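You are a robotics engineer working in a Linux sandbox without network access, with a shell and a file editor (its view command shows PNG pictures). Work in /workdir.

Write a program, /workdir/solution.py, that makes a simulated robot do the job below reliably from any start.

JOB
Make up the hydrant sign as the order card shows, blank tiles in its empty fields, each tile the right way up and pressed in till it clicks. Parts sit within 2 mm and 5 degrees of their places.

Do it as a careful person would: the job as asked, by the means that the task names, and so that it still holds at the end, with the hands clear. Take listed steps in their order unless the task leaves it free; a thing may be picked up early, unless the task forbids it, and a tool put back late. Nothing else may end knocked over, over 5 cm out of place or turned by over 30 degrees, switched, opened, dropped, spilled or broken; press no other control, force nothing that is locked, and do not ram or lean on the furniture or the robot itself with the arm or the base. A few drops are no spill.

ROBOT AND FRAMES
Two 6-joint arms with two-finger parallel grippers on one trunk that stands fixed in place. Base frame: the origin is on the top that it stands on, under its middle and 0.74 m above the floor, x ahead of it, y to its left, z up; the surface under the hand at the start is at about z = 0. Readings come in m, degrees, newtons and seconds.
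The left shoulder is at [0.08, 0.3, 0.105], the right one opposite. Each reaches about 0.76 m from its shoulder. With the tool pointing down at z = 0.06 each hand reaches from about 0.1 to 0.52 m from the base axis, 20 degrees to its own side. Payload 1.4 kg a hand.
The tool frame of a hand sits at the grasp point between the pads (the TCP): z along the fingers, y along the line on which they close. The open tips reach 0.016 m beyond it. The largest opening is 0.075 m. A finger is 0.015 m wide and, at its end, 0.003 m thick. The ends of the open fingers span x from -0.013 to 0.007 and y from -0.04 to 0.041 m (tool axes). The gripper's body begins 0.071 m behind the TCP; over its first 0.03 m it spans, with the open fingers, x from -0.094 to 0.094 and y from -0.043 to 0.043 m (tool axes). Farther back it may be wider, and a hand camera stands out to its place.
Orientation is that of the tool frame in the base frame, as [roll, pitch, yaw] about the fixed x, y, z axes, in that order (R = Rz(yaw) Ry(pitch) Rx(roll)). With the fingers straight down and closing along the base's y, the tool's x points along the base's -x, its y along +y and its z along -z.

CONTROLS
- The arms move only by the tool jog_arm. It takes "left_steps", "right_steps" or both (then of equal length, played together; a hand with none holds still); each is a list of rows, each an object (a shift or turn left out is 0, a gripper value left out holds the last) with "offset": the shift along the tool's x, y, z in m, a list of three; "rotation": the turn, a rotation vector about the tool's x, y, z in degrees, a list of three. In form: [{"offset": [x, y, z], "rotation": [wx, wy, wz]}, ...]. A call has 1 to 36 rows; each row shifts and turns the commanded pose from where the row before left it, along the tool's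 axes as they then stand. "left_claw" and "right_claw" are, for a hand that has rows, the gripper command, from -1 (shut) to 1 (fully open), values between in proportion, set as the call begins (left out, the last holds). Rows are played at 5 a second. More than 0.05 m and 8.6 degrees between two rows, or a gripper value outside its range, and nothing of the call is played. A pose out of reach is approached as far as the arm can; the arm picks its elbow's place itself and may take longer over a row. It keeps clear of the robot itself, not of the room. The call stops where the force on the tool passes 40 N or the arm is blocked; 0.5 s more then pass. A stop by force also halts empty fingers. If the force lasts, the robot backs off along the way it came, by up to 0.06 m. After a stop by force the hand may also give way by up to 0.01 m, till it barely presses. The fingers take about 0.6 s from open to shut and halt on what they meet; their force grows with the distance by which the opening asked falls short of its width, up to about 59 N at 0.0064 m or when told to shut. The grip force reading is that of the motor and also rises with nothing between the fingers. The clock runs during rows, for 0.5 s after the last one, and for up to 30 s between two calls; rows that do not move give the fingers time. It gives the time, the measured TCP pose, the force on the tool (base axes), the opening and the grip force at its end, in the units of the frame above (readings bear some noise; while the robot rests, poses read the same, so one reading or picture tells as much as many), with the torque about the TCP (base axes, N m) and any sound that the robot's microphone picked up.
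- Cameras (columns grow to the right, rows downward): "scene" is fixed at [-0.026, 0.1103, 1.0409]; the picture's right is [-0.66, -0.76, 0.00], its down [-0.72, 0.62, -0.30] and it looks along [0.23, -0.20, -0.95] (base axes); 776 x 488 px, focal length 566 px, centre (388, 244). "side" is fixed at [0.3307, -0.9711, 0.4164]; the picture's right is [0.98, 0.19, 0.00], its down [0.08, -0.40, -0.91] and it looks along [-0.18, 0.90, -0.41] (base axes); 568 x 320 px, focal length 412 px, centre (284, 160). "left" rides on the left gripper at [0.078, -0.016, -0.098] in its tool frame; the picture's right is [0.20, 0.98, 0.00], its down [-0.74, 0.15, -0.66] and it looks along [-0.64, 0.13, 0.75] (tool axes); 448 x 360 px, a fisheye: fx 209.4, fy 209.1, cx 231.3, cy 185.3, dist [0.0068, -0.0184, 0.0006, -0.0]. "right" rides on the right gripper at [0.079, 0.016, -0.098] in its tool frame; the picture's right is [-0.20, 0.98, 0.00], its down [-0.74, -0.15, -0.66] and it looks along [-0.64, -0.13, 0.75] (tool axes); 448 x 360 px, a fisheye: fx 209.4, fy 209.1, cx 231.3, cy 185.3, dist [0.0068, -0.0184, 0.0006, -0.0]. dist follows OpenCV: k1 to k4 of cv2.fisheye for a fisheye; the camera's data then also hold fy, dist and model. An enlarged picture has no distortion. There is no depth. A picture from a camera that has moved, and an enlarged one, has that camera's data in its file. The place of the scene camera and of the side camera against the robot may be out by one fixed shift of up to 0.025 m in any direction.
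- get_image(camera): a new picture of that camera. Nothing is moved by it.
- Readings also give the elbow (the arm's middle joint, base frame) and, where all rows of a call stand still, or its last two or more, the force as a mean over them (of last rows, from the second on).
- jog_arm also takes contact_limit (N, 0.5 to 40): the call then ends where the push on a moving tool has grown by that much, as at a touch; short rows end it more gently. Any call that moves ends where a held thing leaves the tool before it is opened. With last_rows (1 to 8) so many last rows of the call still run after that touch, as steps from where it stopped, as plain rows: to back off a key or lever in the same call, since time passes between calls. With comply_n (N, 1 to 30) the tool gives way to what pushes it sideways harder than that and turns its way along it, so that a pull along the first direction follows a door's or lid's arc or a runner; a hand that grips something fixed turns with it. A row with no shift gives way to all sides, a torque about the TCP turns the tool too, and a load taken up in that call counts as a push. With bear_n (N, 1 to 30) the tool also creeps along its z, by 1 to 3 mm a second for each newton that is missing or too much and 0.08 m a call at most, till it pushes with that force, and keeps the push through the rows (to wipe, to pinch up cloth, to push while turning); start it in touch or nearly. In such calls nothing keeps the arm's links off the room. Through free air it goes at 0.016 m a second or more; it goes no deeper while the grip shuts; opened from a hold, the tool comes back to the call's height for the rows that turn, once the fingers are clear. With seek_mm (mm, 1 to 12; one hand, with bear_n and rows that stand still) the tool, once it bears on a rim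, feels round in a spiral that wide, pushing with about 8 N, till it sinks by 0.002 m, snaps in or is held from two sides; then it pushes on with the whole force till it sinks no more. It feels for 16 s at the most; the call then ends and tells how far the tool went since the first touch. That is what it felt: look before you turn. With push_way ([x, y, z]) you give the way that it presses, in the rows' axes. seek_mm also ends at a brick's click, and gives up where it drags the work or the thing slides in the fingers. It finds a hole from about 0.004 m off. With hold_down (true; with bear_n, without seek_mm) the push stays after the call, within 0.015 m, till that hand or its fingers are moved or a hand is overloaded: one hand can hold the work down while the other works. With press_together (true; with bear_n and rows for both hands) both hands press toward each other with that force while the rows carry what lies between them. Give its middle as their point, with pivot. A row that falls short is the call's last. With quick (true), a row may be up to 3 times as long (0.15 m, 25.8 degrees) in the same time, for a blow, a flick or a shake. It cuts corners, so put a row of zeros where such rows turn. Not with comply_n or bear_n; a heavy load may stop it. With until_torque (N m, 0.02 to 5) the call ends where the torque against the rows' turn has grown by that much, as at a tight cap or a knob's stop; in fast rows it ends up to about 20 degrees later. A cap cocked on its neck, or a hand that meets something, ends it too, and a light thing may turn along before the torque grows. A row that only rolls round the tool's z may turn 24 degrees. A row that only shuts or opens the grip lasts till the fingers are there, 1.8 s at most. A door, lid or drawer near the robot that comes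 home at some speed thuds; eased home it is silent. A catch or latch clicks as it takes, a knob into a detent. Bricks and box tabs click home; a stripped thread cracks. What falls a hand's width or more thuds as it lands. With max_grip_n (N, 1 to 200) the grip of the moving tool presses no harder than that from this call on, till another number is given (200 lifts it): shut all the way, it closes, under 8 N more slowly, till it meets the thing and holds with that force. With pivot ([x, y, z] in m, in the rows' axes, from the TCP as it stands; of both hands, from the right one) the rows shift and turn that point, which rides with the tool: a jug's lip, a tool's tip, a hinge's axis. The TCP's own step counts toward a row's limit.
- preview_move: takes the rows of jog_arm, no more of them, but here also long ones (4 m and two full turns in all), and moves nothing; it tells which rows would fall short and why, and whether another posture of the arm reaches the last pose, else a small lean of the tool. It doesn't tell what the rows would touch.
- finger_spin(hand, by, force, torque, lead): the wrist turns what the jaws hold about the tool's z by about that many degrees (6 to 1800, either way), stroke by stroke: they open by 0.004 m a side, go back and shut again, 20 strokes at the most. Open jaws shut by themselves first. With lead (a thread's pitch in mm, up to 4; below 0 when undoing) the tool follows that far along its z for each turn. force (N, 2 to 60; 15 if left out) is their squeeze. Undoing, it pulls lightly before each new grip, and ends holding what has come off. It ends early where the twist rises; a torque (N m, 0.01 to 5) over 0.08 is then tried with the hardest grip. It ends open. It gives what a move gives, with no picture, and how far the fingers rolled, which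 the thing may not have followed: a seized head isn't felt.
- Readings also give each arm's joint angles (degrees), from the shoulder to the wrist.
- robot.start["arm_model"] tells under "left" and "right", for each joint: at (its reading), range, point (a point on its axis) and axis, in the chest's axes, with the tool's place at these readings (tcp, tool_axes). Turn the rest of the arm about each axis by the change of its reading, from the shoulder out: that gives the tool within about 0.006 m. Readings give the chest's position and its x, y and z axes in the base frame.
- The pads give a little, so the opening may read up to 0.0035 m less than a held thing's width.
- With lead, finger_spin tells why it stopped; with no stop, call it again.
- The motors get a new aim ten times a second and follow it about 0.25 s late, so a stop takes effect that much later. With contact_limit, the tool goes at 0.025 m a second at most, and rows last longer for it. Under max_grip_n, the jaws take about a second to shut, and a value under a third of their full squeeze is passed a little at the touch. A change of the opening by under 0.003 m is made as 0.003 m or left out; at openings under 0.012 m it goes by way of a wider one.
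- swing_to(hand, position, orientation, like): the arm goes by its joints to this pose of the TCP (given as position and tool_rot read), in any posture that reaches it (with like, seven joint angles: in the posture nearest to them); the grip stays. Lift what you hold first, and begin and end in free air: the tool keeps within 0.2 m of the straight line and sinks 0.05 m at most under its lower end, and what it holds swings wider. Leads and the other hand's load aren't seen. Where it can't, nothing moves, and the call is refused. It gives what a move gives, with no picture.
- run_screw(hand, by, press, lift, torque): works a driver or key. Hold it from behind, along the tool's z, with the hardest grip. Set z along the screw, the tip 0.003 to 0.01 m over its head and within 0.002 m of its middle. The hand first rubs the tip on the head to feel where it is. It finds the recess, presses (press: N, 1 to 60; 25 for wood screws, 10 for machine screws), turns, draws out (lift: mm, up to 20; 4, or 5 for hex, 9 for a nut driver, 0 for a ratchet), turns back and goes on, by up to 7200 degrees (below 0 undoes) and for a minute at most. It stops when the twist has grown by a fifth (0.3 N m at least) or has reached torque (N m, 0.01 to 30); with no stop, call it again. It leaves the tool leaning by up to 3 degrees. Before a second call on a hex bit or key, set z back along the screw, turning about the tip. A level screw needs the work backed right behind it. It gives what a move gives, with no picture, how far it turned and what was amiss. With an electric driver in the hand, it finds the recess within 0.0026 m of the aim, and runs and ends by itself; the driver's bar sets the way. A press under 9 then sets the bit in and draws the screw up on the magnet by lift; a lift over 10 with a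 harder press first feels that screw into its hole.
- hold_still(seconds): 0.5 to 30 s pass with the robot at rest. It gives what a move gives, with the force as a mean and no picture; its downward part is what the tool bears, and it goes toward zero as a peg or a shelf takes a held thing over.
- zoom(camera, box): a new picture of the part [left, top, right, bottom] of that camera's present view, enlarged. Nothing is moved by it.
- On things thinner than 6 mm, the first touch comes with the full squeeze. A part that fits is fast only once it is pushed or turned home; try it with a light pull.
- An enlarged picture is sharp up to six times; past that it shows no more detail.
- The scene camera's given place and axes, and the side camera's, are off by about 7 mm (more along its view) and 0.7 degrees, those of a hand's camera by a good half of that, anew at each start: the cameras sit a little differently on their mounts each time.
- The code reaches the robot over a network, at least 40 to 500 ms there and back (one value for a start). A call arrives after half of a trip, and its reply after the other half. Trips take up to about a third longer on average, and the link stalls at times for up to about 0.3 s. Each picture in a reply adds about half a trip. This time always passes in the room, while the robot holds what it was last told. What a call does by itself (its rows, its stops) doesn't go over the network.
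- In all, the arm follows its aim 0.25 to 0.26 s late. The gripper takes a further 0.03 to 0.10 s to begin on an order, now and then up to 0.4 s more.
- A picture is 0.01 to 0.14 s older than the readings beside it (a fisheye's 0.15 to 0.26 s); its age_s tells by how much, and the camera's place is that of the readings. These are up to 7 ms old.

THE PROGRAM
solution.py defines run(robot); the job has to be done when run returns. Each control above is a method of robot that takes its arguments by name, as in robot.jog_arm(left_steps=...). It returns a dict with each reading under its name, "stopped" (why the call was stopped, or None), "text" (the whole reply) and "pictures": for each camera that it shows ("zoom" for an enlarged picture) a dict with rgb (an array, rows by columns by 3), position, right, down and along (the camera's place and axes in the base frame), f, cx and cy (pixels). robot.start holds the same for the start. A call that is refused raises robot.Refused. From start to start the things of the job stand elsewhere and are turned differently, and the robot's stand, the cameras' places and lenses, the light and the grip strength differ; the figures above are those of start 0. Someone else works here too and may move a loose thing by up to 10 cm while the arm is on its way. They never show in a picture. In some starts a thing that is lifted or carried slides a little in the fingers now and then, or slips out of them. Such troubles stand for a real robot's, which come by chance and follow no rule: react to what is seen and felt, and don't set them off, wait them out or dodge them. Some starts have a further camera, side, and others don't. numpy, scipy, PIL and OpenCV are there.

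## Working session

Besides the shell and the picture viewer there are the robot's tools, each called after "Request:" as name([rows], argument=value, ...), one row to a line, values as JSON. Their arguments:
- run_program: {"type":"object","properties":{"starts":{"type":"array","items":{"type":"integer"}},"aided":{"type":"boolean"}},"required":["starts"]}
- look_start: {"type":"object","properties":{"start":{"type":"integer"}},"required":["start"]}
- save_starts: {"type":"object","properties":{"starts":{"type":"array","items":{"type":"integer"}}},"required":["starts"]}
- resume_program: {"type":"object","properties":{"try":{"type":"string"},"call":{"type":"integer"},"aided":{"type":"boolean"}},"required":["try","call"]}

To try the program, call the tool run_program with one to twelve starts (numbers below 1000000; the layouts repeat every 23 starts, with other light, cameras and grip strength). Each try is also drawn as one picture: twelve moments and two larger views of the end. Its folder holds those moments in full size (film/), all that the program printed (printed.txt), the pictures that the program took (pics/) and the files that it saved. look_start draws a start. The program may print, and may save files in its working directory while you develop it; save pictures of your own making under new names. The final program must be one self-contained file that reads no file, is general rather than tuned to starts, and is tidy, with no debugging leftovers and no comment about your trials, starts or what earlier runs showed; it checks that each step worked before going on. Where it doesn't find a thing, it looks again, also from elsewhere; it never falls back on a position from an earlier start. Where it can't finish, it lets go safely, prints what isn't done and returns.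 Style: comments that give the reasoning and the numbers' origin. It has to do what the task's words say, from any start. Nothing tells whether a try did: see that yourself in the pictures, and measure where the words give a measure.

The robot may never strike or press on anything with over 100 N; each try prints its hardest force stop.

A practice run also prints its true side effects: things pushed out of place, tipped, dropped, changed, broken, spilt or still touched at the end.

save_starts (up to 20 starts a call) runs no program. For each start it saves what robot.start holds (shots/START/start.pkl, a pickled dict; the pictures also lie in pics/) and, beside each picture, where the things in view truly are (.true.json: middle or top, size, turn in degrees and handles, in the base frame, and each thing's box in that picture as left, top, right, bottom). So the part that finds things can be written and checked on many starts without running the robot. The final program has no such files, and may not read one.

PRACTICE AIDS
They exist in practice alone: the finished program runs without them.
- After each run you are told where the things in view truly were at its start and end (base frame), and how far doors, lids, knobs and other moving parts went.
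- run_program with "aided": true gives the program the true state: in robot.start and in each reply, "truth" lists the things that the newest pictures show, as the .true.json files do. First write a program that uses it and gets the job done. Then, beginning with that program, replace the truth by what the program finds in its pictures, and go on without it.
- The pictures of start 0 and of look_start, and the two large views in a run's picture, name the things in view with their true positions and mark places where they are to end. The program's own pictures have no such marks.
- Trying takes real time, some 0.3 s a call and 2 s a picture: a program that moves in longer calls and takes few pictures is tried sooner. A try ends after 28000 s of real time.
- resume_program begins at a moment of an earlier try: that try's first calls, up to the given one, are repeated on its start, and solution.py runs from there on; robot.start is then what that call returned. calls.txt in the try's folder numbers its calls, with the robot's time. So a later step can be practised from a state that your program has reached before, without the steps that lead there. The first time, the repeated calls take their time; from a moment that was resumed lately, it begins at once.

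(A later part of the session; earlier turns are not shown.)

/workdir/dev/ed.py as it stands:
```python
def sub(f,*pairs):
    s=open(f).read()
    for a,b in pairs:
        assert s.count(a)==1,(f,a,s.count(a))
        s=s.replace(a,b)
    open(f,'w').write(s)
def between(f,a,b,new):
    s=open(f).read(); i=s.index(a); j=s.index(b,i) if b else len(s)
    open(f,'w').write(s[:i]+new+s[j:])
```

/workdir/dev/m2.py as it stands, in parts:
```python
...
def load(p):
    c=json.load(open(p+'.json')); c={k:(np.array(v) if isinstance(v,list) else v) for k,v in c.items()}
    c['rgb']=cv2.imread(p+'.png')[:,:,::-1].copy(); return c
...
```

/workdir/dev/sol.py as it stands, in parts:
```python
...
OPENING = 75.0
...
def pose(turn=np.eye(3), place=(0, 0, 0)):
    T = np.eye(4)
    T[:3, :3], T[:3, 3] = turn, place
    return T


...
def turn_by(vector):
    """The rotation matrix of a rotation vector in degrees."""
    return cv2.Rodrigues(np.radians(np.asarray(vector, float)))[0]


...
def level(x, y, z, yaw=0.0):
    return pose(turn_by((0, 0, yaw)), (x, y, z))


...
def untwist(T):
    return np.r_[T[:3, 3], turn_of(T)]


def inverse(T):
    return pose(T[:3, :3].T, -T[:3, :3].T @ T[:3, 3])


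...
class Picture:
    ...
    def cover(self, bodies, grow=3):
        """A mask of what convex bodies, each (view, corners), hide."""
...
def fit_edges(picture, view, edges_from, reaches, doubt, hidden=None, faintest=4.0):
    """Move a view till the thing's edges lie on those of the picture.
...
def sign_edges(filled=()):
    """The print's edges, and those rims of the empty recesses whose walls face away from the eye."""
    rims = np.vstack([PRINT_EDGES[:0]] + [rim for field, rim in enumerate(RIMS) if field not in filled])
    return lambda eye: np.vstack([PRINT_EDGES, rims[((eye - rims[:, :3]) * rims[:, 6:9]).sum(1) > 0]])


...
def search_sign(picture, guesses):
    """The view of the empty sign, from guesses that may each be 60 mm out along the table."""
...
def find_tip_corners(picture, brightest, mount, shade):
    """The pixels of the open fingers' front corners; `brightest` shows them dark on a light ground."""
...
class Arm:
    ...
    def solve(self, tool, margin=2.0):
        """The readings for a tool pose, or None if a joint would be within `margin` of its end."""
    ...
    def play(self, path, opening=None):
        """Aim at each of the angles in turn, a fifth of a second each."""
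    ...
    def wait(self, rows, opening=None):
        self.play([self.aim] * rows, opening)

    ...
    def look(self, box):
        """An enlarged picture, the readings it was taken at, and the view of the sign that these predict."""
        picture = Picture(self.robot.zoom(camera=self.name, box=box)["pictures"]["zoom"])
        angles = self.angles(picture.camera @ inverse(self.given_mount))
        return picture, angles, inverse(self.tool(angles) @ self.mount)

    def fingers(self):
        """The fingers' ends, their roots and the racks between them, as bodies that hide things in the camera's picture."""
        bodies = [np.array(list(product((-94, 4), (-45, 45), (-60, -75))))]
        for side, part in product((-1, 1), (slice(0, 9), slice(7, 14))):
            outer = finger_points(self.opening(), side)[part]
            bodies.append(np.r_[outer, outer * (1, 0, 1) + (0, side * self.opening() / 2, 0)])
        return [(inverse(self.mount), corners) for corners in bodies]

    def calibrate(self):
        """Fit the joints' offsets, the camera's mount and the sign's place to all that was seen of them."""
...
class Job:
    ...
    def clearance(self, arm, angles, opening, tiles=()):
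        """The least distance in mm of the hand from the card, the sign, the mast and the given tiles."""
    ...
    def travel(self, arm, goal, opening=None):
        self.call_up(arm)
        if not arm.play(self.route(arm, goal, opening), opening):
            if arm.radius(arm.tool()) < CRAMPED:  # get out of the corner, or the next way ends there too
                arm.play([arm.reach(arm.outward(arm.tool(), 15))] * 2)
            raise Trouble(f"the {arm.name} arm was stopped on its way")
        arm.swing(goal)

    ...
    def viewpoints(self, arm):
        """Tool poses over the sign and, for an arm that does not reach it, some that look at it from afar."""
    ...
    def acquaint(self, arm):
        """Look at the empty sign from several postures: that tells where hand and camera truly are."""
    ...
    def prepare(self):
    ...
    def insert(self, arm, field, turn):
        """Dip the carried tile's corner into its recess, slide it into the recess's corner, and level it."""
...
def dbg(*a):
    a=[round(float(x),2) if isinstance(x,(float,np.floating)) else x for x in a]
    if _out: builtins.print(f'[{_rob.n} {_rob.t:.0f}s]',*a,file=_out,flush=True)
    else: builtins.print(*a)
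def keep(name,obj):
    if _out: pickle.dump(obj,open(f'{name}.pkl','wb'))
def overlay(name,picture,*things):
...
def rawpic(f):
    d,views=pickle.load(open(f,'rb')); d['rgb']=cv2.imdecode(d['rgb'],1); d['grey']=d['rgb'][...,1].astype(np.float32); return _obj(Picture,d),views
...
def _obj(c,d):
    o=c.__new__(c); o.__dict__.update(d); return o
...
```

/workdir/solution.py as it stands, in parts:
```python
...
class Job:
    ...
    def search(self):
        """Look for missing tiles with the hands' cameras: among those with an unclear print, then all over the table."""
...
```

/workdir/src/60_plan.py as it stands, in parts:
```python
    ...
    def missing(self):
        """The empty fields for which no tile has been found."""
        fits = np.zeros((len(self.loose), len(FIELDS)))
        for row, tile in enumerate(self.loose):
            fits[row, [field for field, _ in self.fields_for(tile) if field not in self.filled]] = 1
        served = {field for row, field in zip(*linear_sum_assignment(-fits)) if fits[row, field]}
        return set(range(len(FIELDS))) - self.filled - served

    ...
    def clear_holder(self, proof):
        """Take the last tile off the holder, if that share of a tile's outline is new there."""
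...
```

```bash
cd /workdir && cat src/60_plan.py; cat dev/t31.py; cat dev/xall.py dev/xprep.py
```

```text
    # -- what to do next --
    def open_fields(self):
        """The fields that may be filled now.

        A tile needs room on one side to slide in, and the fingers are wider than a narrow tile: so the
        narrow fields come before their neighbours, and no empty field is left between two tiles.
        """
        def may_wait(other, field):
            beyond = 2 * other - field
            hemmed = touching(other, beyond) and (beyond in self.filled or FIELDS[beyond][2] == NARROW)
            return FIELDS[other][2] != NARROW and not hemmed

        return [field for field in range(len(FIELDS)) if field not in self.filled and all(
            may_wait(other, field) for other in (field - 1, field + 1) if touching(field, other) and other not in self.filled)]

    def missing(self):
        """The empty fields for which no tile has been found."""
        fits = np.zeros((len(self.loose), len(FIELDS)))
        for row, tile in enumerate(self.loose):
            fits[row, [field for field, _ in self.fields_for(tile) if field not in self.filled]] = 1
        served = {field for row, field in zip(*linear_sum_assignment(-fits)) if fits[row, field]}
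        return set(range(len(FIELDS))) - self.filled - served

    def has_failed(self, arm, tool):
        return any(other is arm and norm(tried[:2, 3] - tool[:2, 3]) < 8 and norm(turn_of(inverse(tried) @ tool)) < 6
                   for other, tried in self.failed)

    def can_grip(self, arm, tile, place, grip, room):
        """Whether an arm gets its open fingers round a tile at a place with that much room to spare."""
        tool = place @ grip.tool
        if self.has_failed(arm, tool):
            return False
        others = [other for other in self.loose if other is not tile and norm(other.place[:2, 3] - place[:2, 3]) < 120]
        return all(angles is not None and self.clearance(arm, angles, grip.opening, others) > room
                   for angles in (arm.solve(stop, 3) for stop in (tool, arm.lifted(tool))))

    def approaches(self, field):
        """How far the hand has to lean at a field, and the arms, yaws and corners with which a tile gets in.

        Upright, the wrist may not bend far enough for the far fields. There must be room for the hover
        above the recess, and for an arm that reaches 12 mm less far than its motors tell.
        """
        for lean in (0, 6, -6, 12, -12):
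            if field not in self.reached:
                ways = [(arm.name, yaw, way) for arm, yaw, way in product(self.arms, (0, 180), product((1, -1), repeat=2))
                        if len(arm.sightings) >= 3 and all(arm.solve(shift(z=10) @ arm.outward(
                            tipped(field, np.array(way), 0, 0, share) @ Grip(FIELDS[field][2], yaw, 0, lean).tool, 12), 4)
                            is not None for share in (0, 1))]
                if ways:
                    self.reached[field] = lean, ways
        return self.reached.setdefault(field, (0, []))

    def grip_for(self, field, yaw):
        return Grip(FIELDS[field][2], yaw, 0, self.approaches(field)[0])

    def corners_for(self, arm, field, yaw):
        """The corners of a recess into which an arm can slide a tile: it comes from a side with no tile."""
        return [np.array(way) for *how, way in self.approaches(field)[1] if how == [arm.name, yaw]
                and not (touching(field, field - way[0]) and field - way[0] in self.filled)]

    def can_set(self, arm, field, yaw):
        return self.corners_for(arm, field, yaw) and not self.has_failed(arm, seat(field) @ self.grip_for(field, yaw).tool)

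    def ways_in(self, tile, place, fits, room):
        """How a tile at a place can be taken straight to one of the fields: arm, grip, field and turn."""
        for arm, yaw, (field, turn) in product(self.by_turn(), (0, 180), fits):
            grip = self.grip_for(field, yaw)
            if self.can_set(arm, field, (yaw + turn) % 360) and self.can_grip(arm, tile, place, grip, room):
                yield arm, grip, field, turn

    def by_turn(self):
        return sorted(self.arms, key=lambda arm: arm is not self.working)

    def free_places(self, tile, near):
        """Places on the table where a tile would lie well apart from all else, the nearest first."""
        spots = carry(self.base, [(x, y, 0) for x in range(150, 460, 20) for y in range(-460, 461, 20)])[:, :2]
        free = rectangle_distance(spots, HOLDER) > 40
        for other in self.loose:
            free &= (other is tile) | (np.linalg.norm(spots - other.place[:2, 3], axis=1) > 62)
        for arm in self.arms:
            free &= np.linalg.norm(spots - arm.foot()[:2], axis=1) > ELBOW_ROOM
        return sorted(spots[free], key=lambda spot: norm(spot - near[:2]))

    def relay(self, arm, tile, fits, room):
        """A grip for this arm and a place to lay a tile from where it can be taken to one of the fields."""
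        grips = (grip for grip in grips_for(tile.size) if self.can_grip(arm, tile, tile.place, grip, room))
        grips = list(islice(grips, 4))
        setters = [other for other in self.arms if any(self.can_set(other, field, yaw) for field, _ in fits for yaw in (0, 180))]
        for spot in self.free_places(tile, tile.place[:3, 3]) if grips and setters else []:
            if norm(spot - arm.foot()[:2]) > 470 or min(norm(spot - other.foot()[:2]) for other in setters) > 470:
                continue
            for turn in (0, 180, 45, -45, 135, -135, 90, -90):
                place = level(*spot, TABLE + THICK, turn)
                grip = next((grip for grip in grips if self.can_grip(arm, tile, place @ grip.squaring, grip, 8)), None)
                if grip and all(any(self.ways_in(tile, place @ level(0, 0, 0, off), fits, 8)) for off in (0, -10, 10)):
                    return grip, place
        return None

    def plan(self):
        """The next move: arm, tile, grip, and a field with the tile's turn or else a place."""
        now = self.open_fields()
        due = [(tile, [fit for fit in self.fields_for(tile) if fit[0] in now]) for tile in self.loose]
        due = [(tile, fits) for tile, fits in due if fits]
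        for room in (3, 1, -1):
            ways = [(tile, fits, list(self.ways_in(tile, tile.place, fits, room))) for tile, fits in due]
            direct = {field for _, _, options in ways for _, _, field, _ in options}
            for arm in self.by_turn():
                for tile, _, options in ways:
                    for other, grip, field, turn in options:
                        if other is arm:
                            return arm, tile, grip, (field, turn)
                for tile, fits, options in ways:
                    move = None if options or direct.issuperset(field for field, _ in fits) else self.relay(arm, tile, fits, room)
                    if move:
                        return arm, tile, *move
        return None

    def rehearse(self, arm, place, grip):
        """Ask the robot whether the hand gets down to a pose, also if friction leaves it 3 mm nearer the shoulder."""
        self.call_up(arm)
        tool = place @ grip.tool
        with suppress(Trouble):
            descent = [arm.reach(arm.lifted(arm.outward(tool, -3), by)) for by in (None, POISED, THICK, 0)]
            if arm.allows(self.route(arm, arm.reach(arm.lifted(tool)), grip.opening), descent):
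                return True
        self.failed.append((arm, tool))
        return False

    def step(self, arm, tile, grip, goal):
        """Make one move of the plan. Returns whether the hand got as far as the tile."""
        to_field = isinstance(goal, tuple)
        dbg('PLAN', arm.name, tile.size, untwist(tile.place), grip.yaw, untwist(grip.tool @ POINT_DOWN)[3:], goal if to_field else untwist(goal))  #DBG
        if not (self.rehearse(arm, tile.place, grip) and (to_field or self.rehearse(arm, goal @ grip.squaring, grip))):
            dbg('refused')  #DBG
            return False
        fits, expected = self.fields_for(tile), tile.place
        with self.trying(arm, tile.place @ grip.tool):
            place = self.behold(arm, tile, grip)
        if tile.place is not expected or not (goal in self.fields_for(tile) if to_field else self.fields_for(tile) == fits):
            return True  # from close by it lies elsewhere, is another tile, or is the other way up
        if arm.radius(place) < CRAMPED and not self.rehearse(arm, place, grip):
            dbg('too near')  #DBG
            tile.place = level(*place[:2, 3], TABLE + THICK, yaw_of(place))
            return True
        with self.trying(arm, tile.place @ grip.tool):
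            self.take(arm, tile, self.settle(arm, tile, place, grip), grip)
        if not to_field:
            self.bring(arm, goal)
            self.put(arm, goal)
            return True
        field, turn = goal
        arm.heard = ""
        with self.trying(arm, seat(field) @ level(0, 0, 0, turn) @ grip.tool):
            self.press(arm, field, self.insert(arm, field, turn))
        self.last, self.before = None, self.glance()
        checkpoint(self, f'set{len(self.filled)}')  #DBG
        return True

    @contextmanager
    def trying(self, arm, tool):
        """If this goes wrong, other ways are tried before this one again."""
        self.failed.append((arm, tool))
        yield
        self.failed.pop()

    # -- when something has gone wrong --
    def lay_down(self):
        """Lay whatever is in the hand on the nearest free place; if the hand gets to none, right below."""
        arm = self.working
        if arm is not None and self.holding(arm):
            tile, held, grip = self.carried
            spots = self.free_places(tile, (arm.tool() @ held)[:3, 3])
            places = (level(*spot, TABLE + THICK, turn) for spot in spots for turn in (0, 180, 90, -90))
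            with suppress(Trouble, StopIteration):
                places = islice((place for place in places if self.can_grip(arm, tile, place, grip, 8)), 20)
                self.bring(arm, next(place for place in places if self.rehearse(arm, place, grip)) @ inverse(grip.squaring))
            here = arm.tool() @ held
            self.put(arm, level(*here[:2, 3], self.heights(carry(here, box_corners(tile.size))).max() + THICK, yaw_of(here)))
        self.carried = None

    def fetch(self, stray):
        """Take a tile off the holder. White on white the hand's camera is no help, but here the arms are best known."""
        grips = grips_for(stray.size)
        for room, grip, arm in product((3, 1, -1, -4), grips, sorted(self.arms, key=lambda arm: norm(arm.foot() - stray.place[:3, 3]))):
            if self.can_grip(arm, stray, stray.place, grip, room) and self.rehearse(arm, stray.place, grip):
                break
        else:
            self.failed.clear()
            raise Trouble("a tile lies on the holder where no hand gets at it")
        tool = stray.place @ grip.tool
        dbg('FETCH', arm.name, room, grip.yaw, untwist(grip.tool @ POINT_DOWN)[3:])  #DBG
        with self.trying(arm, tool):
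            self.travel(arm, arm.reach(arm.lifted(tool, TRAVEL)), grip.opening)
            arm.creep(arm.reach(tool))
            dbg('down', untwist(inverse(tool) @ arm.tool()))  #DBG
            self.take(arm, stray, inverse(grip.tool), grip)
        self.lay_down()

    def clear_holder(self, proof):
        """Take the last tile off the holder, if that share of a tile's outline is new there."""
        if self.last is None:
            return
        picture = self.glance()
        stray = find_stray(self.before, picture, self.scene_view, self.last.size, self.heights)
        dbg('STRAY', stray.agreement, untwist(stray.place), self.missing()); overlay('stray', picture, (self.scene_view @ stray.place, tile_edges(stray.size)))  #DBG
        on_table = carry(stray.place, box_corners(stray.size))[:, 2].max() < TABLE + THICK + 1
        if stray.agreement > proof and not on_table:
            self.loose = [tile for tile in self.loose if tile.distance(stray) > 15]
            self.fetch(stray)
            self.survey()

    def recover(self):
        """Lay down what is in the hand and find all tiles anew. A faint outline counts only if a tile is nowhere else."""
        self.lay_down()
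        self.survey()
        self.clear_holder(0.6)
        self.search()
        if self.missing():
            self.clear_holder(0.35)

    def make_up(self):
        """Fill the fields. Four moves a tile, and a mishap with nearly every one, are more than a good run needs."""
        moves, troubles, unsure = 0, 0, False
        while len(self.filled) < len(FIELDS):
            try:
                if unsure:
                    self.recover()
                    unsure = False
                move = self.plan()
                if move is None:
                    self.forgive()
                    move = self.plan()
                if move is None:
                    troubles += 3
                    raise Trouble("no tile for an open field is in reach")
                moves += 1 if self.step(*move) else 0.05
            except (Trouble, self.robot.Refused) as trouble:
                dbg('TROUBLE', trouble); checkpoint(self, 'trouble')  #DBG
                troubles, unsure = troubles + 1, True
                if troubles > 14:
                    raise
            if moves > 4 * len(FIELDS):
                raise Trouble("the tiles are moved about without getting any further")

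    def forgive(self):
        """With no other way left, try again what has failed before, and read the tiles afresh."""
        self.failed.clear()
        for tile in self.loose:
            tile.doubts, tile.visited = 0, False

    def finish(self):
        """Leave the hands empty and clear of the work, and tell what is not as the card shows."""
        for chore in (self.lay_down, self.park):
            try:
                chore()
            except (Trouble, self.robot.Refused) as trouble:
                print(f"Not done: {trouble}.")
        wrong = set(range(len(FIELDS))) - self.filled
        if self.before is not None:
            picture = self.scene_zoom(self.scene.box_round(self.scene_view, box_corners(SIGN)))
            for field in self.filled:
                ink = read_ink(picture, self.scene_view @ seat(field), FIELDS[field][2])
                dbg('final', field, ink_distance(self.order[field], ink))  #DBG
                if ink_distance(self.order[field], ink) > 2 * SAME_INK:
                    wrong.add(field)
        if wrong:
            print(f"Not done: fields {sorted(field + 1 for field in wrong)}, counted in reading order, are not as the card shows.")
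        else:
            print("Done: every tile has snapped in, and the sign reads as the card does.")


def run(robot):
    job = Job(robot)
    try:
        job.prepare()
        checkpoint(job, 'prep'); dbg('loose', len(job.loose), job.missing())  #DBG
        job.make_up()
    except Exception as trouble:  # whatever it is, the hands must still let go and clear the work
        dbg('Error', traceback.format_exc())  #DBG
        print(f"Stopped: {trouble}.")
    job.finish()
    dbg('FILLED', len(job.filled))  #DBG
from sol import *
from sol import _obj
import glob,re
res=[]
for f in sorted(glob.glob('runs/02[2-7]_start*/out.txt')):
    L=open(f).read().splitlines()
    for a in ('left','right'):
        ns=[int(l[1:].split()[0]) for l in L if a+' sight' in l]
        d,b,px,mount,given=pickle.load(open(f[:-7]+f'tips_{a}.pkl','rb')); p=_obj(Picture,d)
        bad=abs(untwist(inverse(given)@mount)[5])>1
        reds=[rawpic(f[:-7]+f'r{n:04d}_cal.pkl')[0].rgb[...,0].astype(np.float32) for n in ns]
        line=''
        for k in range(3,len(reds)+1):
            r=np.sort(reds[:k],axis=0)
            c=[find_tip_corners(p,r[-1],given,s) for s in (.35,.5,.65)]; c2=find_tip_corners(p,r[-2],given,.5)
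            res.append((bad,k,np.abs(c[1]-px).max(),np.ptp(c,axis=0).max(),np.abs(c2-c[1]).max()))
            line+=' | %d e%.1f s%.1f t%.1f'%res[-1][1:]
        if bad: print(f[5:16],a,line)
R=np.array(res)
for k in (4,5,6,7,8):
    s=R[(R[:,1]==k)&(R[:,0]==0)]
    for lim in (1,1.5,2):
        ok=(s[:,4]<lim)&(s[:,3]<2); print(k,len(s),lim,'pass',ok.sum(),'worst',s[ok,2].max().round(1) if ok.any() else '-',end='; ')
    print()
main=run
def run(robot): harness(robot,main)
def main(robot):
    job=Job(robot); job.prepare(); checkpoint(job,'prep'); dbg('loose',len(job.loose),job.missing()); job.park()
def run(robot): harness(robot,main)
```

```bash
cd /workdir && cat > /tmp/e1.py <<'EOF'
import sys
sys.path.insert(0,'dev')
from ed import *
between('src/40_job.py','    def acquaint(self, arm):','    def prepare(self):','''    def acquaint(self, arm):
        """Look at the empty sign from several postures: that tells where hand and camera truly are."""
        pictures = []
        for tool in self.viewpoints(arm):
            angles = arm.solve(tool)
            if len(arm.sightings) >= 6 or angles is None or self.clearance(arm, angles, OPENING) < 12:
                continue
            self.travel(arm, angles, OPENING)
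            arm.wait(1)
            picture, angles, view = arm.look(arm.WIDE_BOX)
            pictures.append(picture)
            if arm.sightings:
                view, agreement = fit_edges(picture, view, sign_edges(), (12, 6, 3, 2), np.full(6, 100.0),
                                            picture.cover(arm.fingers(), 10))
            if not arm.sightings or agreement < 0.7:  # most of the error is in the wrist's pitch
                view, agreement = search_sign(picture, [
                    inverse(arm.tool(angles + (0, 0, 0, pitch, 0, 0)) @ arm.mount) @ level(0, 0, z, yaw)
                    for pitch in (-6, -3, 0, 3, 6) for z in (-8, 0, 8) for yaw in (-3, 0, 3)])
            dbg(arm.name, 'sight', agreement, angles); overlay('cal', picture, (view, sign_edges()))  #DBG
            if agreement > 0.7:
                arm.sightings.append((angles, view))
                arm.calibrate()
        if len(arm.sightings) >= 3:
            arm.tips = pictures[0], self.find_tips(arm, pictures)
            arm.calibrate()
            keep('tips_' + arm.name, (pictures[0].__dict__, np.max([p.rgb[..., 0] for p in pictures], axis=0).astype(np.float32), arm.tips[1], arm.mount, arm.given_mount))  #DBG

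    def find_tips(self, arm, pictures):
        """The pixels of the open fingers' front corners.

        A recess or the T behind a fingertip looks like a part of it. So the hand moves about till each
        has been seen twice against a light ground: the outline then no longer depends on how it is taken.
        """
        middle = arm.tool(arm.aim)
        for count in range(20):
            # In red, all of the sign is lighter than the fingers.
            second, brightest = np.sort([picture.rgb[..., 0] for picture in pictures], axis=0)[-2:].astype(np.float32)
            corners = [find_tip_corners(pictures[0], image, arm.mount, shade)
                       for image, shade in ((brightest, 0.5), (brightest, 0.35), (brightest, 0.65), (second, 0.5))]
            dbg('tips', len(pictures), np.ptp(corners, axis=0).ravel(), corners[0].ravel())  #DBG
            if np.ptp(corners, axis=0).max() < 2:
                break
            # Steps of the golden angle along a spiral spread the places evenly, out to a tile's length.
            angles = arm.solve(pose(place=turn_by((0, 0, 137.5 * count))[:, 0] * (12 + 1.4 * count)) @ middle)
            if angles is not None and self.clearance(arm, angles, OPENING) > 12:
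                arm.play([angles] * 2)
                pictures.append(arm.look(arm.WIDE_BOX)[0])
        return corners[0]

''')
EOF
python3 /tmp/e1.py && python3 dev/build.py lib && cat > dev/t32.py <<'EOF'
from sol import *
from sol import _obj
import glob,re
res=[]
for f in sorted(glob.glob('runs/02[2-7]_start*/out.txt')):
    L=open(f).read().splitlines()
    for a in ('left','right'):
        ns=[int(l[1:].split()[0]) for l in L if a+' sight' in l]
        d,b,px,mount,given=pickle.load(open(f[:-7]+f'tips_{a}.pkl','rb')); p=_obj(Picture,d)
        bad=abs(untwist(inverse(given)@mount)[5])>1
        reds=[rawpic(f[:-7]+f'r{n:04d}_cal.pkl')[0].rgb[...,0].astype(np.float32) for n in ns]
        for k in range(3,len(reds)+1):
            r=np.sort(reds[:k],axis=0)
            c=[find_tip_corners(p,r[-1],given,s) for s in (.5,.35,.65)]+[find_tip_corners(p,r[-2],given,.5)]
            res.append((bad,k,np.abs(c[0]-px).max(),np.ptp(c,axis=0).max()))
R=np.array(res)
for bad in (0,1):
  for k in (3,4,5,6,7,8):
    s=R[(R[:,1]==k)&(R[:,0]==bad)]
    for lim in (1.5,2,2.5,3):
        ok=s[:,3]<lim; print(bad,k,len(s),lim,'pass',ok.sum(),'worst',s[ok,2].max().round(1) if ok.any() else '-',end='; ')
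    print()
EOF
python3 dev/t32.py
```

```text
0 3 54 1.5 pass 3 worst 0.2; 0 3 54 2 pass 3 worst 0.2; 0 3 54 2.5 pass 4 worst 0.2; 0 3 54 3 pass 5 worst 0.3; 
0 4 54 1.5 pass 5 worst 0.2; 0 4 54 2 pass 5 worst 0.2; 0 4 54 2.5 pass 6 worst 0.2; 0 4 54 3 pass 6 worst 0.2; 
0 5 53 1.5 pass 10 worst 0.5; 0 5 53 2 pass 10 worst 0.5; 0 5 53 2.5 pass 10 worst 0.5; 0 5 53 3 pass 10 worst 0.5; 
0 6 53 1.5 pass 19 worst 0.1; 0 6 53 2 pass 19 worst 0.1; 0 6 53 2.5 pass 19 worst 0.1; 0 6 53 3 pass 19 worst 0.1; 
0 7 11 1.5 pass 0 worst -; 0 7 11 2 pass 0 worst -; 0 7 11 2.5 pass 0 worst -; 0 7 11 3 pass 1 worst 0.2; 
0 8 6 1.5 pass 1 worst 0.0; 0 8 6 2 pass 1 worst 0.0; 0 8 6 2.5 pass 1 worst 0.0; 0 8 6 3 pass 1 worst 0.0; 
1 3 6 1.5 pass 0 worst -; 1 3 6 2 pass 0 worst -; 1 3 6 2.5 pass 0 worst -; 1 3 6 3 pass 0 worst -; 
1 4 6 1.5 pass 0 worst -; 1 4 6 2 pass 0 worst -; 1 4 6 2.5 pass 0 worst -; 1 4 6 3 pass 0 worst -; 
1 5 5 1.5 pass 0 worst -; 1 5 5 2 pass 0 worst -; 1 5 5 2.5 pass 0 worst -; 1 5 5 3 pass 0 worst -; 
1 6 5 1.5 pass 0 worst -; 1 6 5 2 pass 0 worst -; 1 6 5 2.5 pass 0 worst -; 1 6 5 3 pass 0 worst -; 
1 7 0 1.5 pass 0 worst -; 1 7 0 2 pass 0 worst -; 1 7 0 2.5 pass 0 worst -; 1 7 0 3 pass 0 worst -; 
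1 8 0 1.5 pass 0 worst -; 1 8 0 2 pass 0 worst -; 1 8 0 2.5 pass 0 worst -; 1 8 0 3 pass 0 worst -; 
```

```bash
cd /workdir && grep -h -E "STRAY|FETCH" runs/02[2-7]_start*/out.txt | cut -c1-130 | head -70; cat dev/xdrop.py
```

```text
[620 1100s] STRAY 0.39 [162.31  -2.63  -7.3    0.     0.    -0.03] set()
[570 883s] STRAY 0.25 [-155.57 -105.35   -3.64  -25.31    0.97  173.8 ] set()
[129 159s] STRAY 0.27 [  77.07 -115.51    2.35   26.21    0.      0.  ] {13, 15}
[418 754s] STRAY 0.31 [ 153.88 -105.14   -2.94   10.39   10.36   89.39] {13}
[554 993s] STRAY 0.33 [ 153.9  -105.11   -2.94   10.38   10.37   89.48] {13}
[730 1310s] STRAY 0.24 [-160.01   96.25   -3.6    -5.72   -8.76   65.55] {13}
[819 1466s] STRAY 0.24 [-165.46   89.88   -7.3     0.      0.     89.62] {13}
[245 378s] STRAY 0.24 [106.29 115.45  -7.3    0.     0.    89.48] set()
[279 446s] STRAY 0.26 [ 88.62  97.07   9.     0.     0.   130.82] set()
[463 741s] STRAY 0.33 [29.65 99.08  9.    0.    0.    4.29] set()
[360 556s] STRAY 0.1 [-106.72  -87.32    9.      0.      0.     37.92] set()
[522 828s] STRAY 0.37 [ 124.22 -110.52    4.13   29.87   -0.37   -1.39] set()
[512 870s] STRAY 0.23 [-100.77   55.93   13.94   -0.45  -21.28   -2.39] set()
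[182 294s] STRAY 0.98 [-32.78 -15.86   9.     0.     0.   145.55] {15}
[184 306s] FETCH left 3 0 [0. 0. 0.]
[277 468s] STRAY 0.3 [ -23.09 -108.58    5.37   30.65   -2.74    8.04] {16}
[468 815s] STRAY 0.3 [ -23.2  -108.56    5.37   30.65   -2.76    7.97] {16}
[536 929s] STRAY 0.39 [  39.07 -115.11   -3.65    9.17  -11.78  102.91] {16}
[625 1089s] STRAY 0.39 [  39.08 -115.33   -3.62    9.53  -11.77  105.09] {16}
[627 1093s] FETCH right 3 180 [-31.53   4.15 162.19]
[645 1120s] STRAY 0.39 [  13.33 -118.93    1.79   22.35   -4.5    16.5 ] {16}
[734 1279s] STRAY 0.4 [  13.34 -118.99    1.79   22.35   -4.49   16.51] {16}
[736 1282s] FETCH right 3 0 [0. 0. 0.]
[754 1309s] STRAY 0.42 [  13.18 -118.81    1.83   23.01   -2.86   15.91] {16}
[843 1469s] STRAY 0.41 [  13.2  -118.82    1.83   23.02   -2.8    16.24] {16}
[845 1472s] FETCH left 3 180 [  0.   0. 180.]
[863 1499s] STRAY 0.41 [  13.14 -118.72    1.83   23.01   -2.86   15.91] {16}
[952 1659s] STRAY 0.42 [  13.14 -118.74    1.83   23.01   -2.86   15.94] {16}
[954 1662s] FETCH left 3 180 [ 23.49  -0.   178.46]
[972 1689s] STRAY 0.41 [  13.11 -118.74    1.83   23.     -2.89   15.76] {16}
[1061 1848s] STRAY 0.41 [  13.1  -118.72    1.83   23.     -2.89   15.78] {16}
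[1063 1852s] FETCH right 3 0 [ 0. 22.  0.]
[1136 1967s] STRAY 0.94 [-34.52 -55.36   6.1    0.     0.    -0.38] {16}
[1138 1979s] FETCH right -1 0 [ 0.  0. 15.]
[1261 2186s] STRAY 0.36 [  13.83 -118.96    1.78   24.85    2.96   13.36] {16}
[1263 2190s] FETCH right 3 0 [0. 0. 0.]
[1281 2216s] STRAY 0.39 [  13.59 -118.89    1.78   24.84    3.11   14.04] {16}
[1370 2375s] STRAY 0.4 [  13.59 -118.87    1.78   24.85    3.     13.57] {16}
[1372 2378s] FETCH left 3 180 [  0.   0. 180.]
[1390 2405s] STRAY 0.42 [  17.84 -115.05   -3.66    9.97  -11.84  101.99] {16}
[1479 2562s] STRAY 0.41 [  17.76 -114.64   -3.59    9.7   -12.02  102.01] {16}
[1481 2566s] FETCH right 1 0 [0. 0. 0.]
[1501 2606s] STRAY 0.3 [ -66.75 -111.96    4.09   26.79   -5.82   22.13] {16}
[1595 2771s] STRAY 0.3 [ -66.01 -111.64    4.16   26.91   -5.87   22.09] {16}
[1625 2815s] STRAY 1.0 [ -55.11 -114.77   -7.3     0.      0.     91.17] {16}
[1725 2995s] STRAY 1.0 [ -55.11 -114.81   -7.3     0.      0.     91.58] {16}
[1796 3112s] STRAY 1.0 [-105.53  -40.49    9.      0.      0.    173.02] {16, 6}
[1798 3123s] FETCH left 3 0 [0. 0. 0.]
[1926 3348s] STRAY 0.29 [-165.61  -51.     -7.3     0.      0.     84.98] {16}
[174 242s] STRAY 0.96 [-98.96  21.78   9.     0.     0.    34.78] {6}
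[176 250s] FETCH right 3 0 [0. 0. 0.]
[274 397s] STRAY 0.98 [ 7.29 16.64  9.    0.    0.   16.56] {2}
[276 405s] FETCH right 3 0 [0. 0. 0.]
[366 550s] STRAY 0.98 [71.83 40.74  9.    0.    0.   34.53] {13}
[368 558s] FETCH right 3 0 [0. 0. 0.]
[505 779s] STRAY 0.95 [-44.43   9.72  14.     0.     0.   153.9 ] {0}
[507 787s] FETCH left 3 0 [0. 0. 0.]
[595 924s] STRAY 0.83 [ 48.81  -3.54  10.73  -3.06 -15.02  13.  ] {13}
[597 932s] FETCH right 3 180 [ 23.49  -0.   178.46]
[194 336s] STRAY 0.95 [-101.52   91.58    9.      0.      0.    162.49] {0}
[196 348s] FETCH left 3 0 [0. 0. 0.]
[314 571s] STRAY 0.95 [32.48 12.39  9.    0.    0.   44.41] {11}
[316 584s] FETCH right 3 0 [0. 0. 0.]
[399 738s] STRAY 0.86 [ 19.5  -12.95   8.     0.16   9.37 177.76] {15}
[401 751s] FETCH right 1 90 [-17.26  17.26  88.79]
[545 990s] STRAY 0.98 [-12.7  -27.33   9.     0.     0.   161.81] {6}
[547 1002s] FETCH left 3 0 [0. 0. 0.]
[629 1154s] STRAY 0.87 [-37.01  -5.23  14.     0.     0.   174.49] {8}
[631 1166s] FETCH left 3 0 [0. 0. 0.]
[172 293s] STRAY 0.91 [-68.77 -56.96   9.     0.     0.    20.45] {15}
class Enough(BaseException): pass
_bring=Job.bring; _ff=framed_fields; _state={'n':0,'drops':0}
def bring(self,arm,place):
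    to_sign=rectangle_distance(place[:3,3],SIGN)<0
    if to_sign: _state['n']+=1
    if to_sign and _state['n']%2==0:
        if _state['drops']>=5: raise Trouble('x') if False else Enough()
        _state['drops']+=1
        rng=np.random.default_rng(int(abs(place[0,3]*7+self.robot.t*10)))
        for _ in range(20):
            p=shift(*rng.uniform(-60,60,2))@place@level(0,0,0,rng.uniform(-25,25))
            if arm.solve(arm.lifted(p@inverse(self.carried[1]))) is not None: break
        _bring(self,arm,p); dbg('TESTDROP',self.carried[0].size,untwist(p))
        arm.wait(3,arm.opening()+12); arm.wait(4,0); self.check_hold(arm)
    _bring(self,arm,place)
Job.bring=bring
def framed_fields(picture):
    v=_ff(picture)
    return [x for x in v if tilt_of(picture.camera@x)>=15] if picture.width==776 and picture.focal[0]<700 else v
main=run
def run(robot): harness(robot,main)
```

```bash
cd /workdir && python3 dev/build.py dev/xall.py && cat dev/hooks.py dev/rep.py dev/build.py
```

```text
import pickle, json, time as _time, traceback, builtins
np.set_printoptions(suppress=True,precision=2,linewidth=220)
_out=None; _rob=None
def dbg(*a):
    a=[round(float(x),2) if isinstance(x,(float,np.floating)) else x for x in a]
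    if _out: builtins.print(f'[{_rob.n} {_rob.t:.0f}s]',*a,file=_out,flush=True)
    else: builtins.print(*a)
def keep(name,obj):
    if _out: pickle.dump(obj,open(f'{name}.pkl','wb'))
def overlay(name,picture,*things):
    im=picture.rgb[...,::-1].copy(); im=cv2.resize(im,None,fx=1,fy=1)
    for (view,edges),col in zip(things,[(0,255,0),(255,0,255),(0,255,255),(255,255,0)]*9):
        e=edges(inverse(view)[:3,3]) if callable(edges) else edges
        for u in picture.pixels(view,e[:,:3]): cv2.circle(im,tuple(np.round(u*8).astype(int).clip(-9999,9999).tolist()),4,col,-1,shift=3)
    if _out:
        cv2.imwrite(f'o{_rob.n:04d}_{name}.jpg',im)
        d=dict(picture.__dict__); d['rgb']=cv2.imencode('.jpg',d['rgb'],[1,97])[1]; d.pop('grey')
        pickle.dump((d,[t[0] for t in things]),open(f'r{_rob.n:04d}_{name}.pkl','wb'))
    return im
def rawpic(f):
    d,views=pickle.load(open(f,'rb')); d['rgb']=cv2.imdecode(d['rgb'],1); d['grey']=d['rgb'][...,1].astype(np.float32); return _obj(Picture,d),views
def loadpic(p):
    c=json.load(open(p+'.json')); c['rgb']=cv2.imread(p+'.png')[:,:,::-1].copy(); return Picture(c)
class Spy:
    def __init__(s,robot): s.robot=robot; s.start=robot.start; s.Refused=robot.Refused; s.n=0; s.t=0; s.t0=_time.time(); s.log=[]
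    def __getattr__(s,name):
        def call(**kw):
            if _time.time()-s.t0>2900: raise KeyboardInterrupt('watchdog')
            r=getattr(s.robot,name)(**kw); s.n+=1; s.t=r.get('time_s',s.t)
            s.log.append((s.n,name,{k:v for k,v in kw.items() if not k.endswith('steps')},{k:v for k,v in r.items() if k not in('pictures','text')}))
            extra={k:v for k,v in r.items() if not k.startswith(('left','right','chest')) and k not in('text','time_s','pictures','truth','taken') and v}
            if extra: dbg('   *',name,extra)
            return r
        return call
def harness(robot,main):
    global _out,_rob
    _out=open('out.txt','w'); _rob=Spy(robot); t=_time.time()
    try: main(_rob)
    except BaseException: traceback.print_exc(file=_out); traceback.print_exc(limit=-2)
    dbg('real',_time.time()-t,'cpu',_time.process_time()); pickle.dump(_rob.log,open('log.pkl','wb'))
def checkpoint(job,name,**more):
    if not _out: return
    def strip(a): 
        d=dict(a.__dict__); d.pop('robot'); d['reply']={k:v for k,v in a.reply.items() if k!='pictures'}
        d['lens']=a.lens.__dict__; d['tips']=None if a.tips is None else (a.tips[0].__dict__,a.tips[1]); return d
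    d={k:v for k,v in job.__dict__.items() if k not in('robot','arms','working','scene','loose','carried','failed','before','last')}; d['failed']=[]; d['last']=None if job.last is None else job.last.__dict__; d['before']=None if job.before is None else job.before.__dict__; d['carried']=None if job.carried is None else (job.carried[0].__dict__,job.carried[1],job.carried[2].__dict__)
    pickle.dump(dict(job=d,arms=[strip(a) for a in job.arms],working=None if job.working is None else job.arms.index(job.working),
        scene=job.scene.__dict__,loose=[t.__dict__ for t in job.loose],more=more,n=_rob.n),open(f'c{_rob.n:04d}_{name}.pkl','wb'))
    dbg('checkpoint',name)
def _obj(c,d):
    o=c.__new__(c); o.__dict__.update(d); return o
def restore(path,robot=None):
    d=pickle.load(open(path,'rb')); job=_obj(Job,d['job']); job.robot=robot; job.arms=[]
    for a in d['arms']:
        a=_obj(Arm,a); a.robot=robot; a.lens=_obj(Picture,a.lens)
        if a.tips is not None: a.tips=(_obj(Picture,a.tips[0]),a.tips[1])
        job.arms.append(a)
    job.working=None if d['working'] is None else job.arms[d['working']]
    job.scene=_obj(Picture,d['scene']); job.loose=[_obj(Tile,t) for t in d['loose']]
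    if job.__dict__.get('before'): job.before=_obj(Picture,job.before)
    job.last=_obj(Tile,job.last) if job.__dict__.get('last') else None
    for t in job.loose: t.__dict__.setdefault('doubts',0); t.__dict__.setdefault('visited',False)
    if job.__dict__.get('carried'): job.carried=(_obj(Tile,job.carried[0]),job.carried[1],_obj(Grip,job.carried[2]))
    if robot is not None: robot.n=d['n']
    return job,d['more']
import sys,re
def nums(l): return [[float(v) for v in x.split()] for x in re.findall(r'\[([-\d. e+]+)\]',l)]
f1=lambda v:' '.join('%.1f'%x for x in v)
for d in sys.argv[1:]:
    print('==',d); line=''; near=0; ref=0
    for l in open(d+'/out.txt'):
        n=l[1:].split()[0] if l.startswith('[') else ''
        if 'PLAN' in l:
            if line: print(line)
            m=re.search(r'PLAN (\w)\w+ \((\d+).*?\] (\d+) ',l); g=l.strip().rsplit('] ',1)[-1]; near=0
            v=nums(l); line=f"{n} R{ref} {m[1]}{m[2]} g{m[3]}"+(f" {g}" if g.startswith('(') else f" ({v[0][0]:.0f},{v[0][1]:.0f})->({v[-1][0]:.0f},{v[-1][1]:.0f}) [{f1(v[1])}]")
        elif ' near ' in l: near+=1; off=nums(l)[-1]
        elif ' held ' in l and near and nums(l): line+=f" n{near} z{nums(l)[0][2]:.1f}"; near=0; hov=0
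        elif ' hover ' in l: hov+=1
        elif ' dip ' in l: line+=' d'+l.split()[-1][:4]
        elif ' flat ' in l: line+=f" |h{hov} {f1(nums(l)[0][:5])}"; hov=0
        elif ' touch ' in l: line+=f" t{nums(l)[0][2]:.1f}"
        elif 'refused' in l: line=''; ref+=1
        elif 'STRAY' in l: line+=' S'+l.split()[3]+' ('+f1(nums(l)[0])+')'
        elif 'FETCH' in l: line+=' FETCH'
        elif 'left the tool' in l: line+=' DROP'
        elif 'TROUBLE' in l: line+=f" !{n}"+l.split('TROUBLE')[1].rstrip()
        elif re.search(r'FILLED|Error|loose|real ',l): print(line) if line else 0; line=''; print(l.strip()[:60])
    if line: print(line)
import sys,glob,re
# usage: build.py [final | tail.py]
src=''.join(open(f).read() for f in sorted(glob.glob('/workdir/src/*.py')))
mode=sys.argv[1] if len(sys.argv)>1 else 'lib'
open('/workdir/dev/sol.py','w').write(src+open('/workdir/dev/hooks.py').read())
if mode=='final':
    open('/workdir/solution.py','w').write(''.join(l for l in src.splitlines(True) if '#DBG' not in l))
elif mode!='lib':
    open('/workdir/solution.py','w').write(src+open('/workdir/dev/hooks.py').read()+open(mode).read())
```

```bash
cd /workdir && cat > /tmp/e2.py <<'EOF'
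import sys
sys.path.insert(0,'dev')
from ed import *
sub('src/60_plan.py',
('''    def clear_holder(self, proof):
        """Take the last tile off the holder, if that share of a tile's outline is new there."""''','''    def clear_holder(self):
        """Take the last tile off the holder, if it lies there."""'''),
('if stray.agreement > proof and not on_table:','if stray.agreement > 0.6 and not on_table:  # a tile gives over 0.8 of an outline, shadows under 0.45'),
('''        """Lay down what is in the hand and find all tiles anew. A faint outline counts only if a tile is nowhere else."""''','''        """Lay down what is in the hand and find all tiles anew."""'''),
('''        self.clear_holder(0.6)
        self.search()
        if self.missing():
            self.clear_holder(0.35)
''','''        self.clear_holder()
        self.search()
'''))
EOF
python3 /tmp/e2.py && sed -i 's/>2900/>4500/' dev/hooks.py && python3 dev/build.py dev/xall.py && python3 -c "import ast;ast.parse(open('solution.py').read())"
```

```text
(no output)
```

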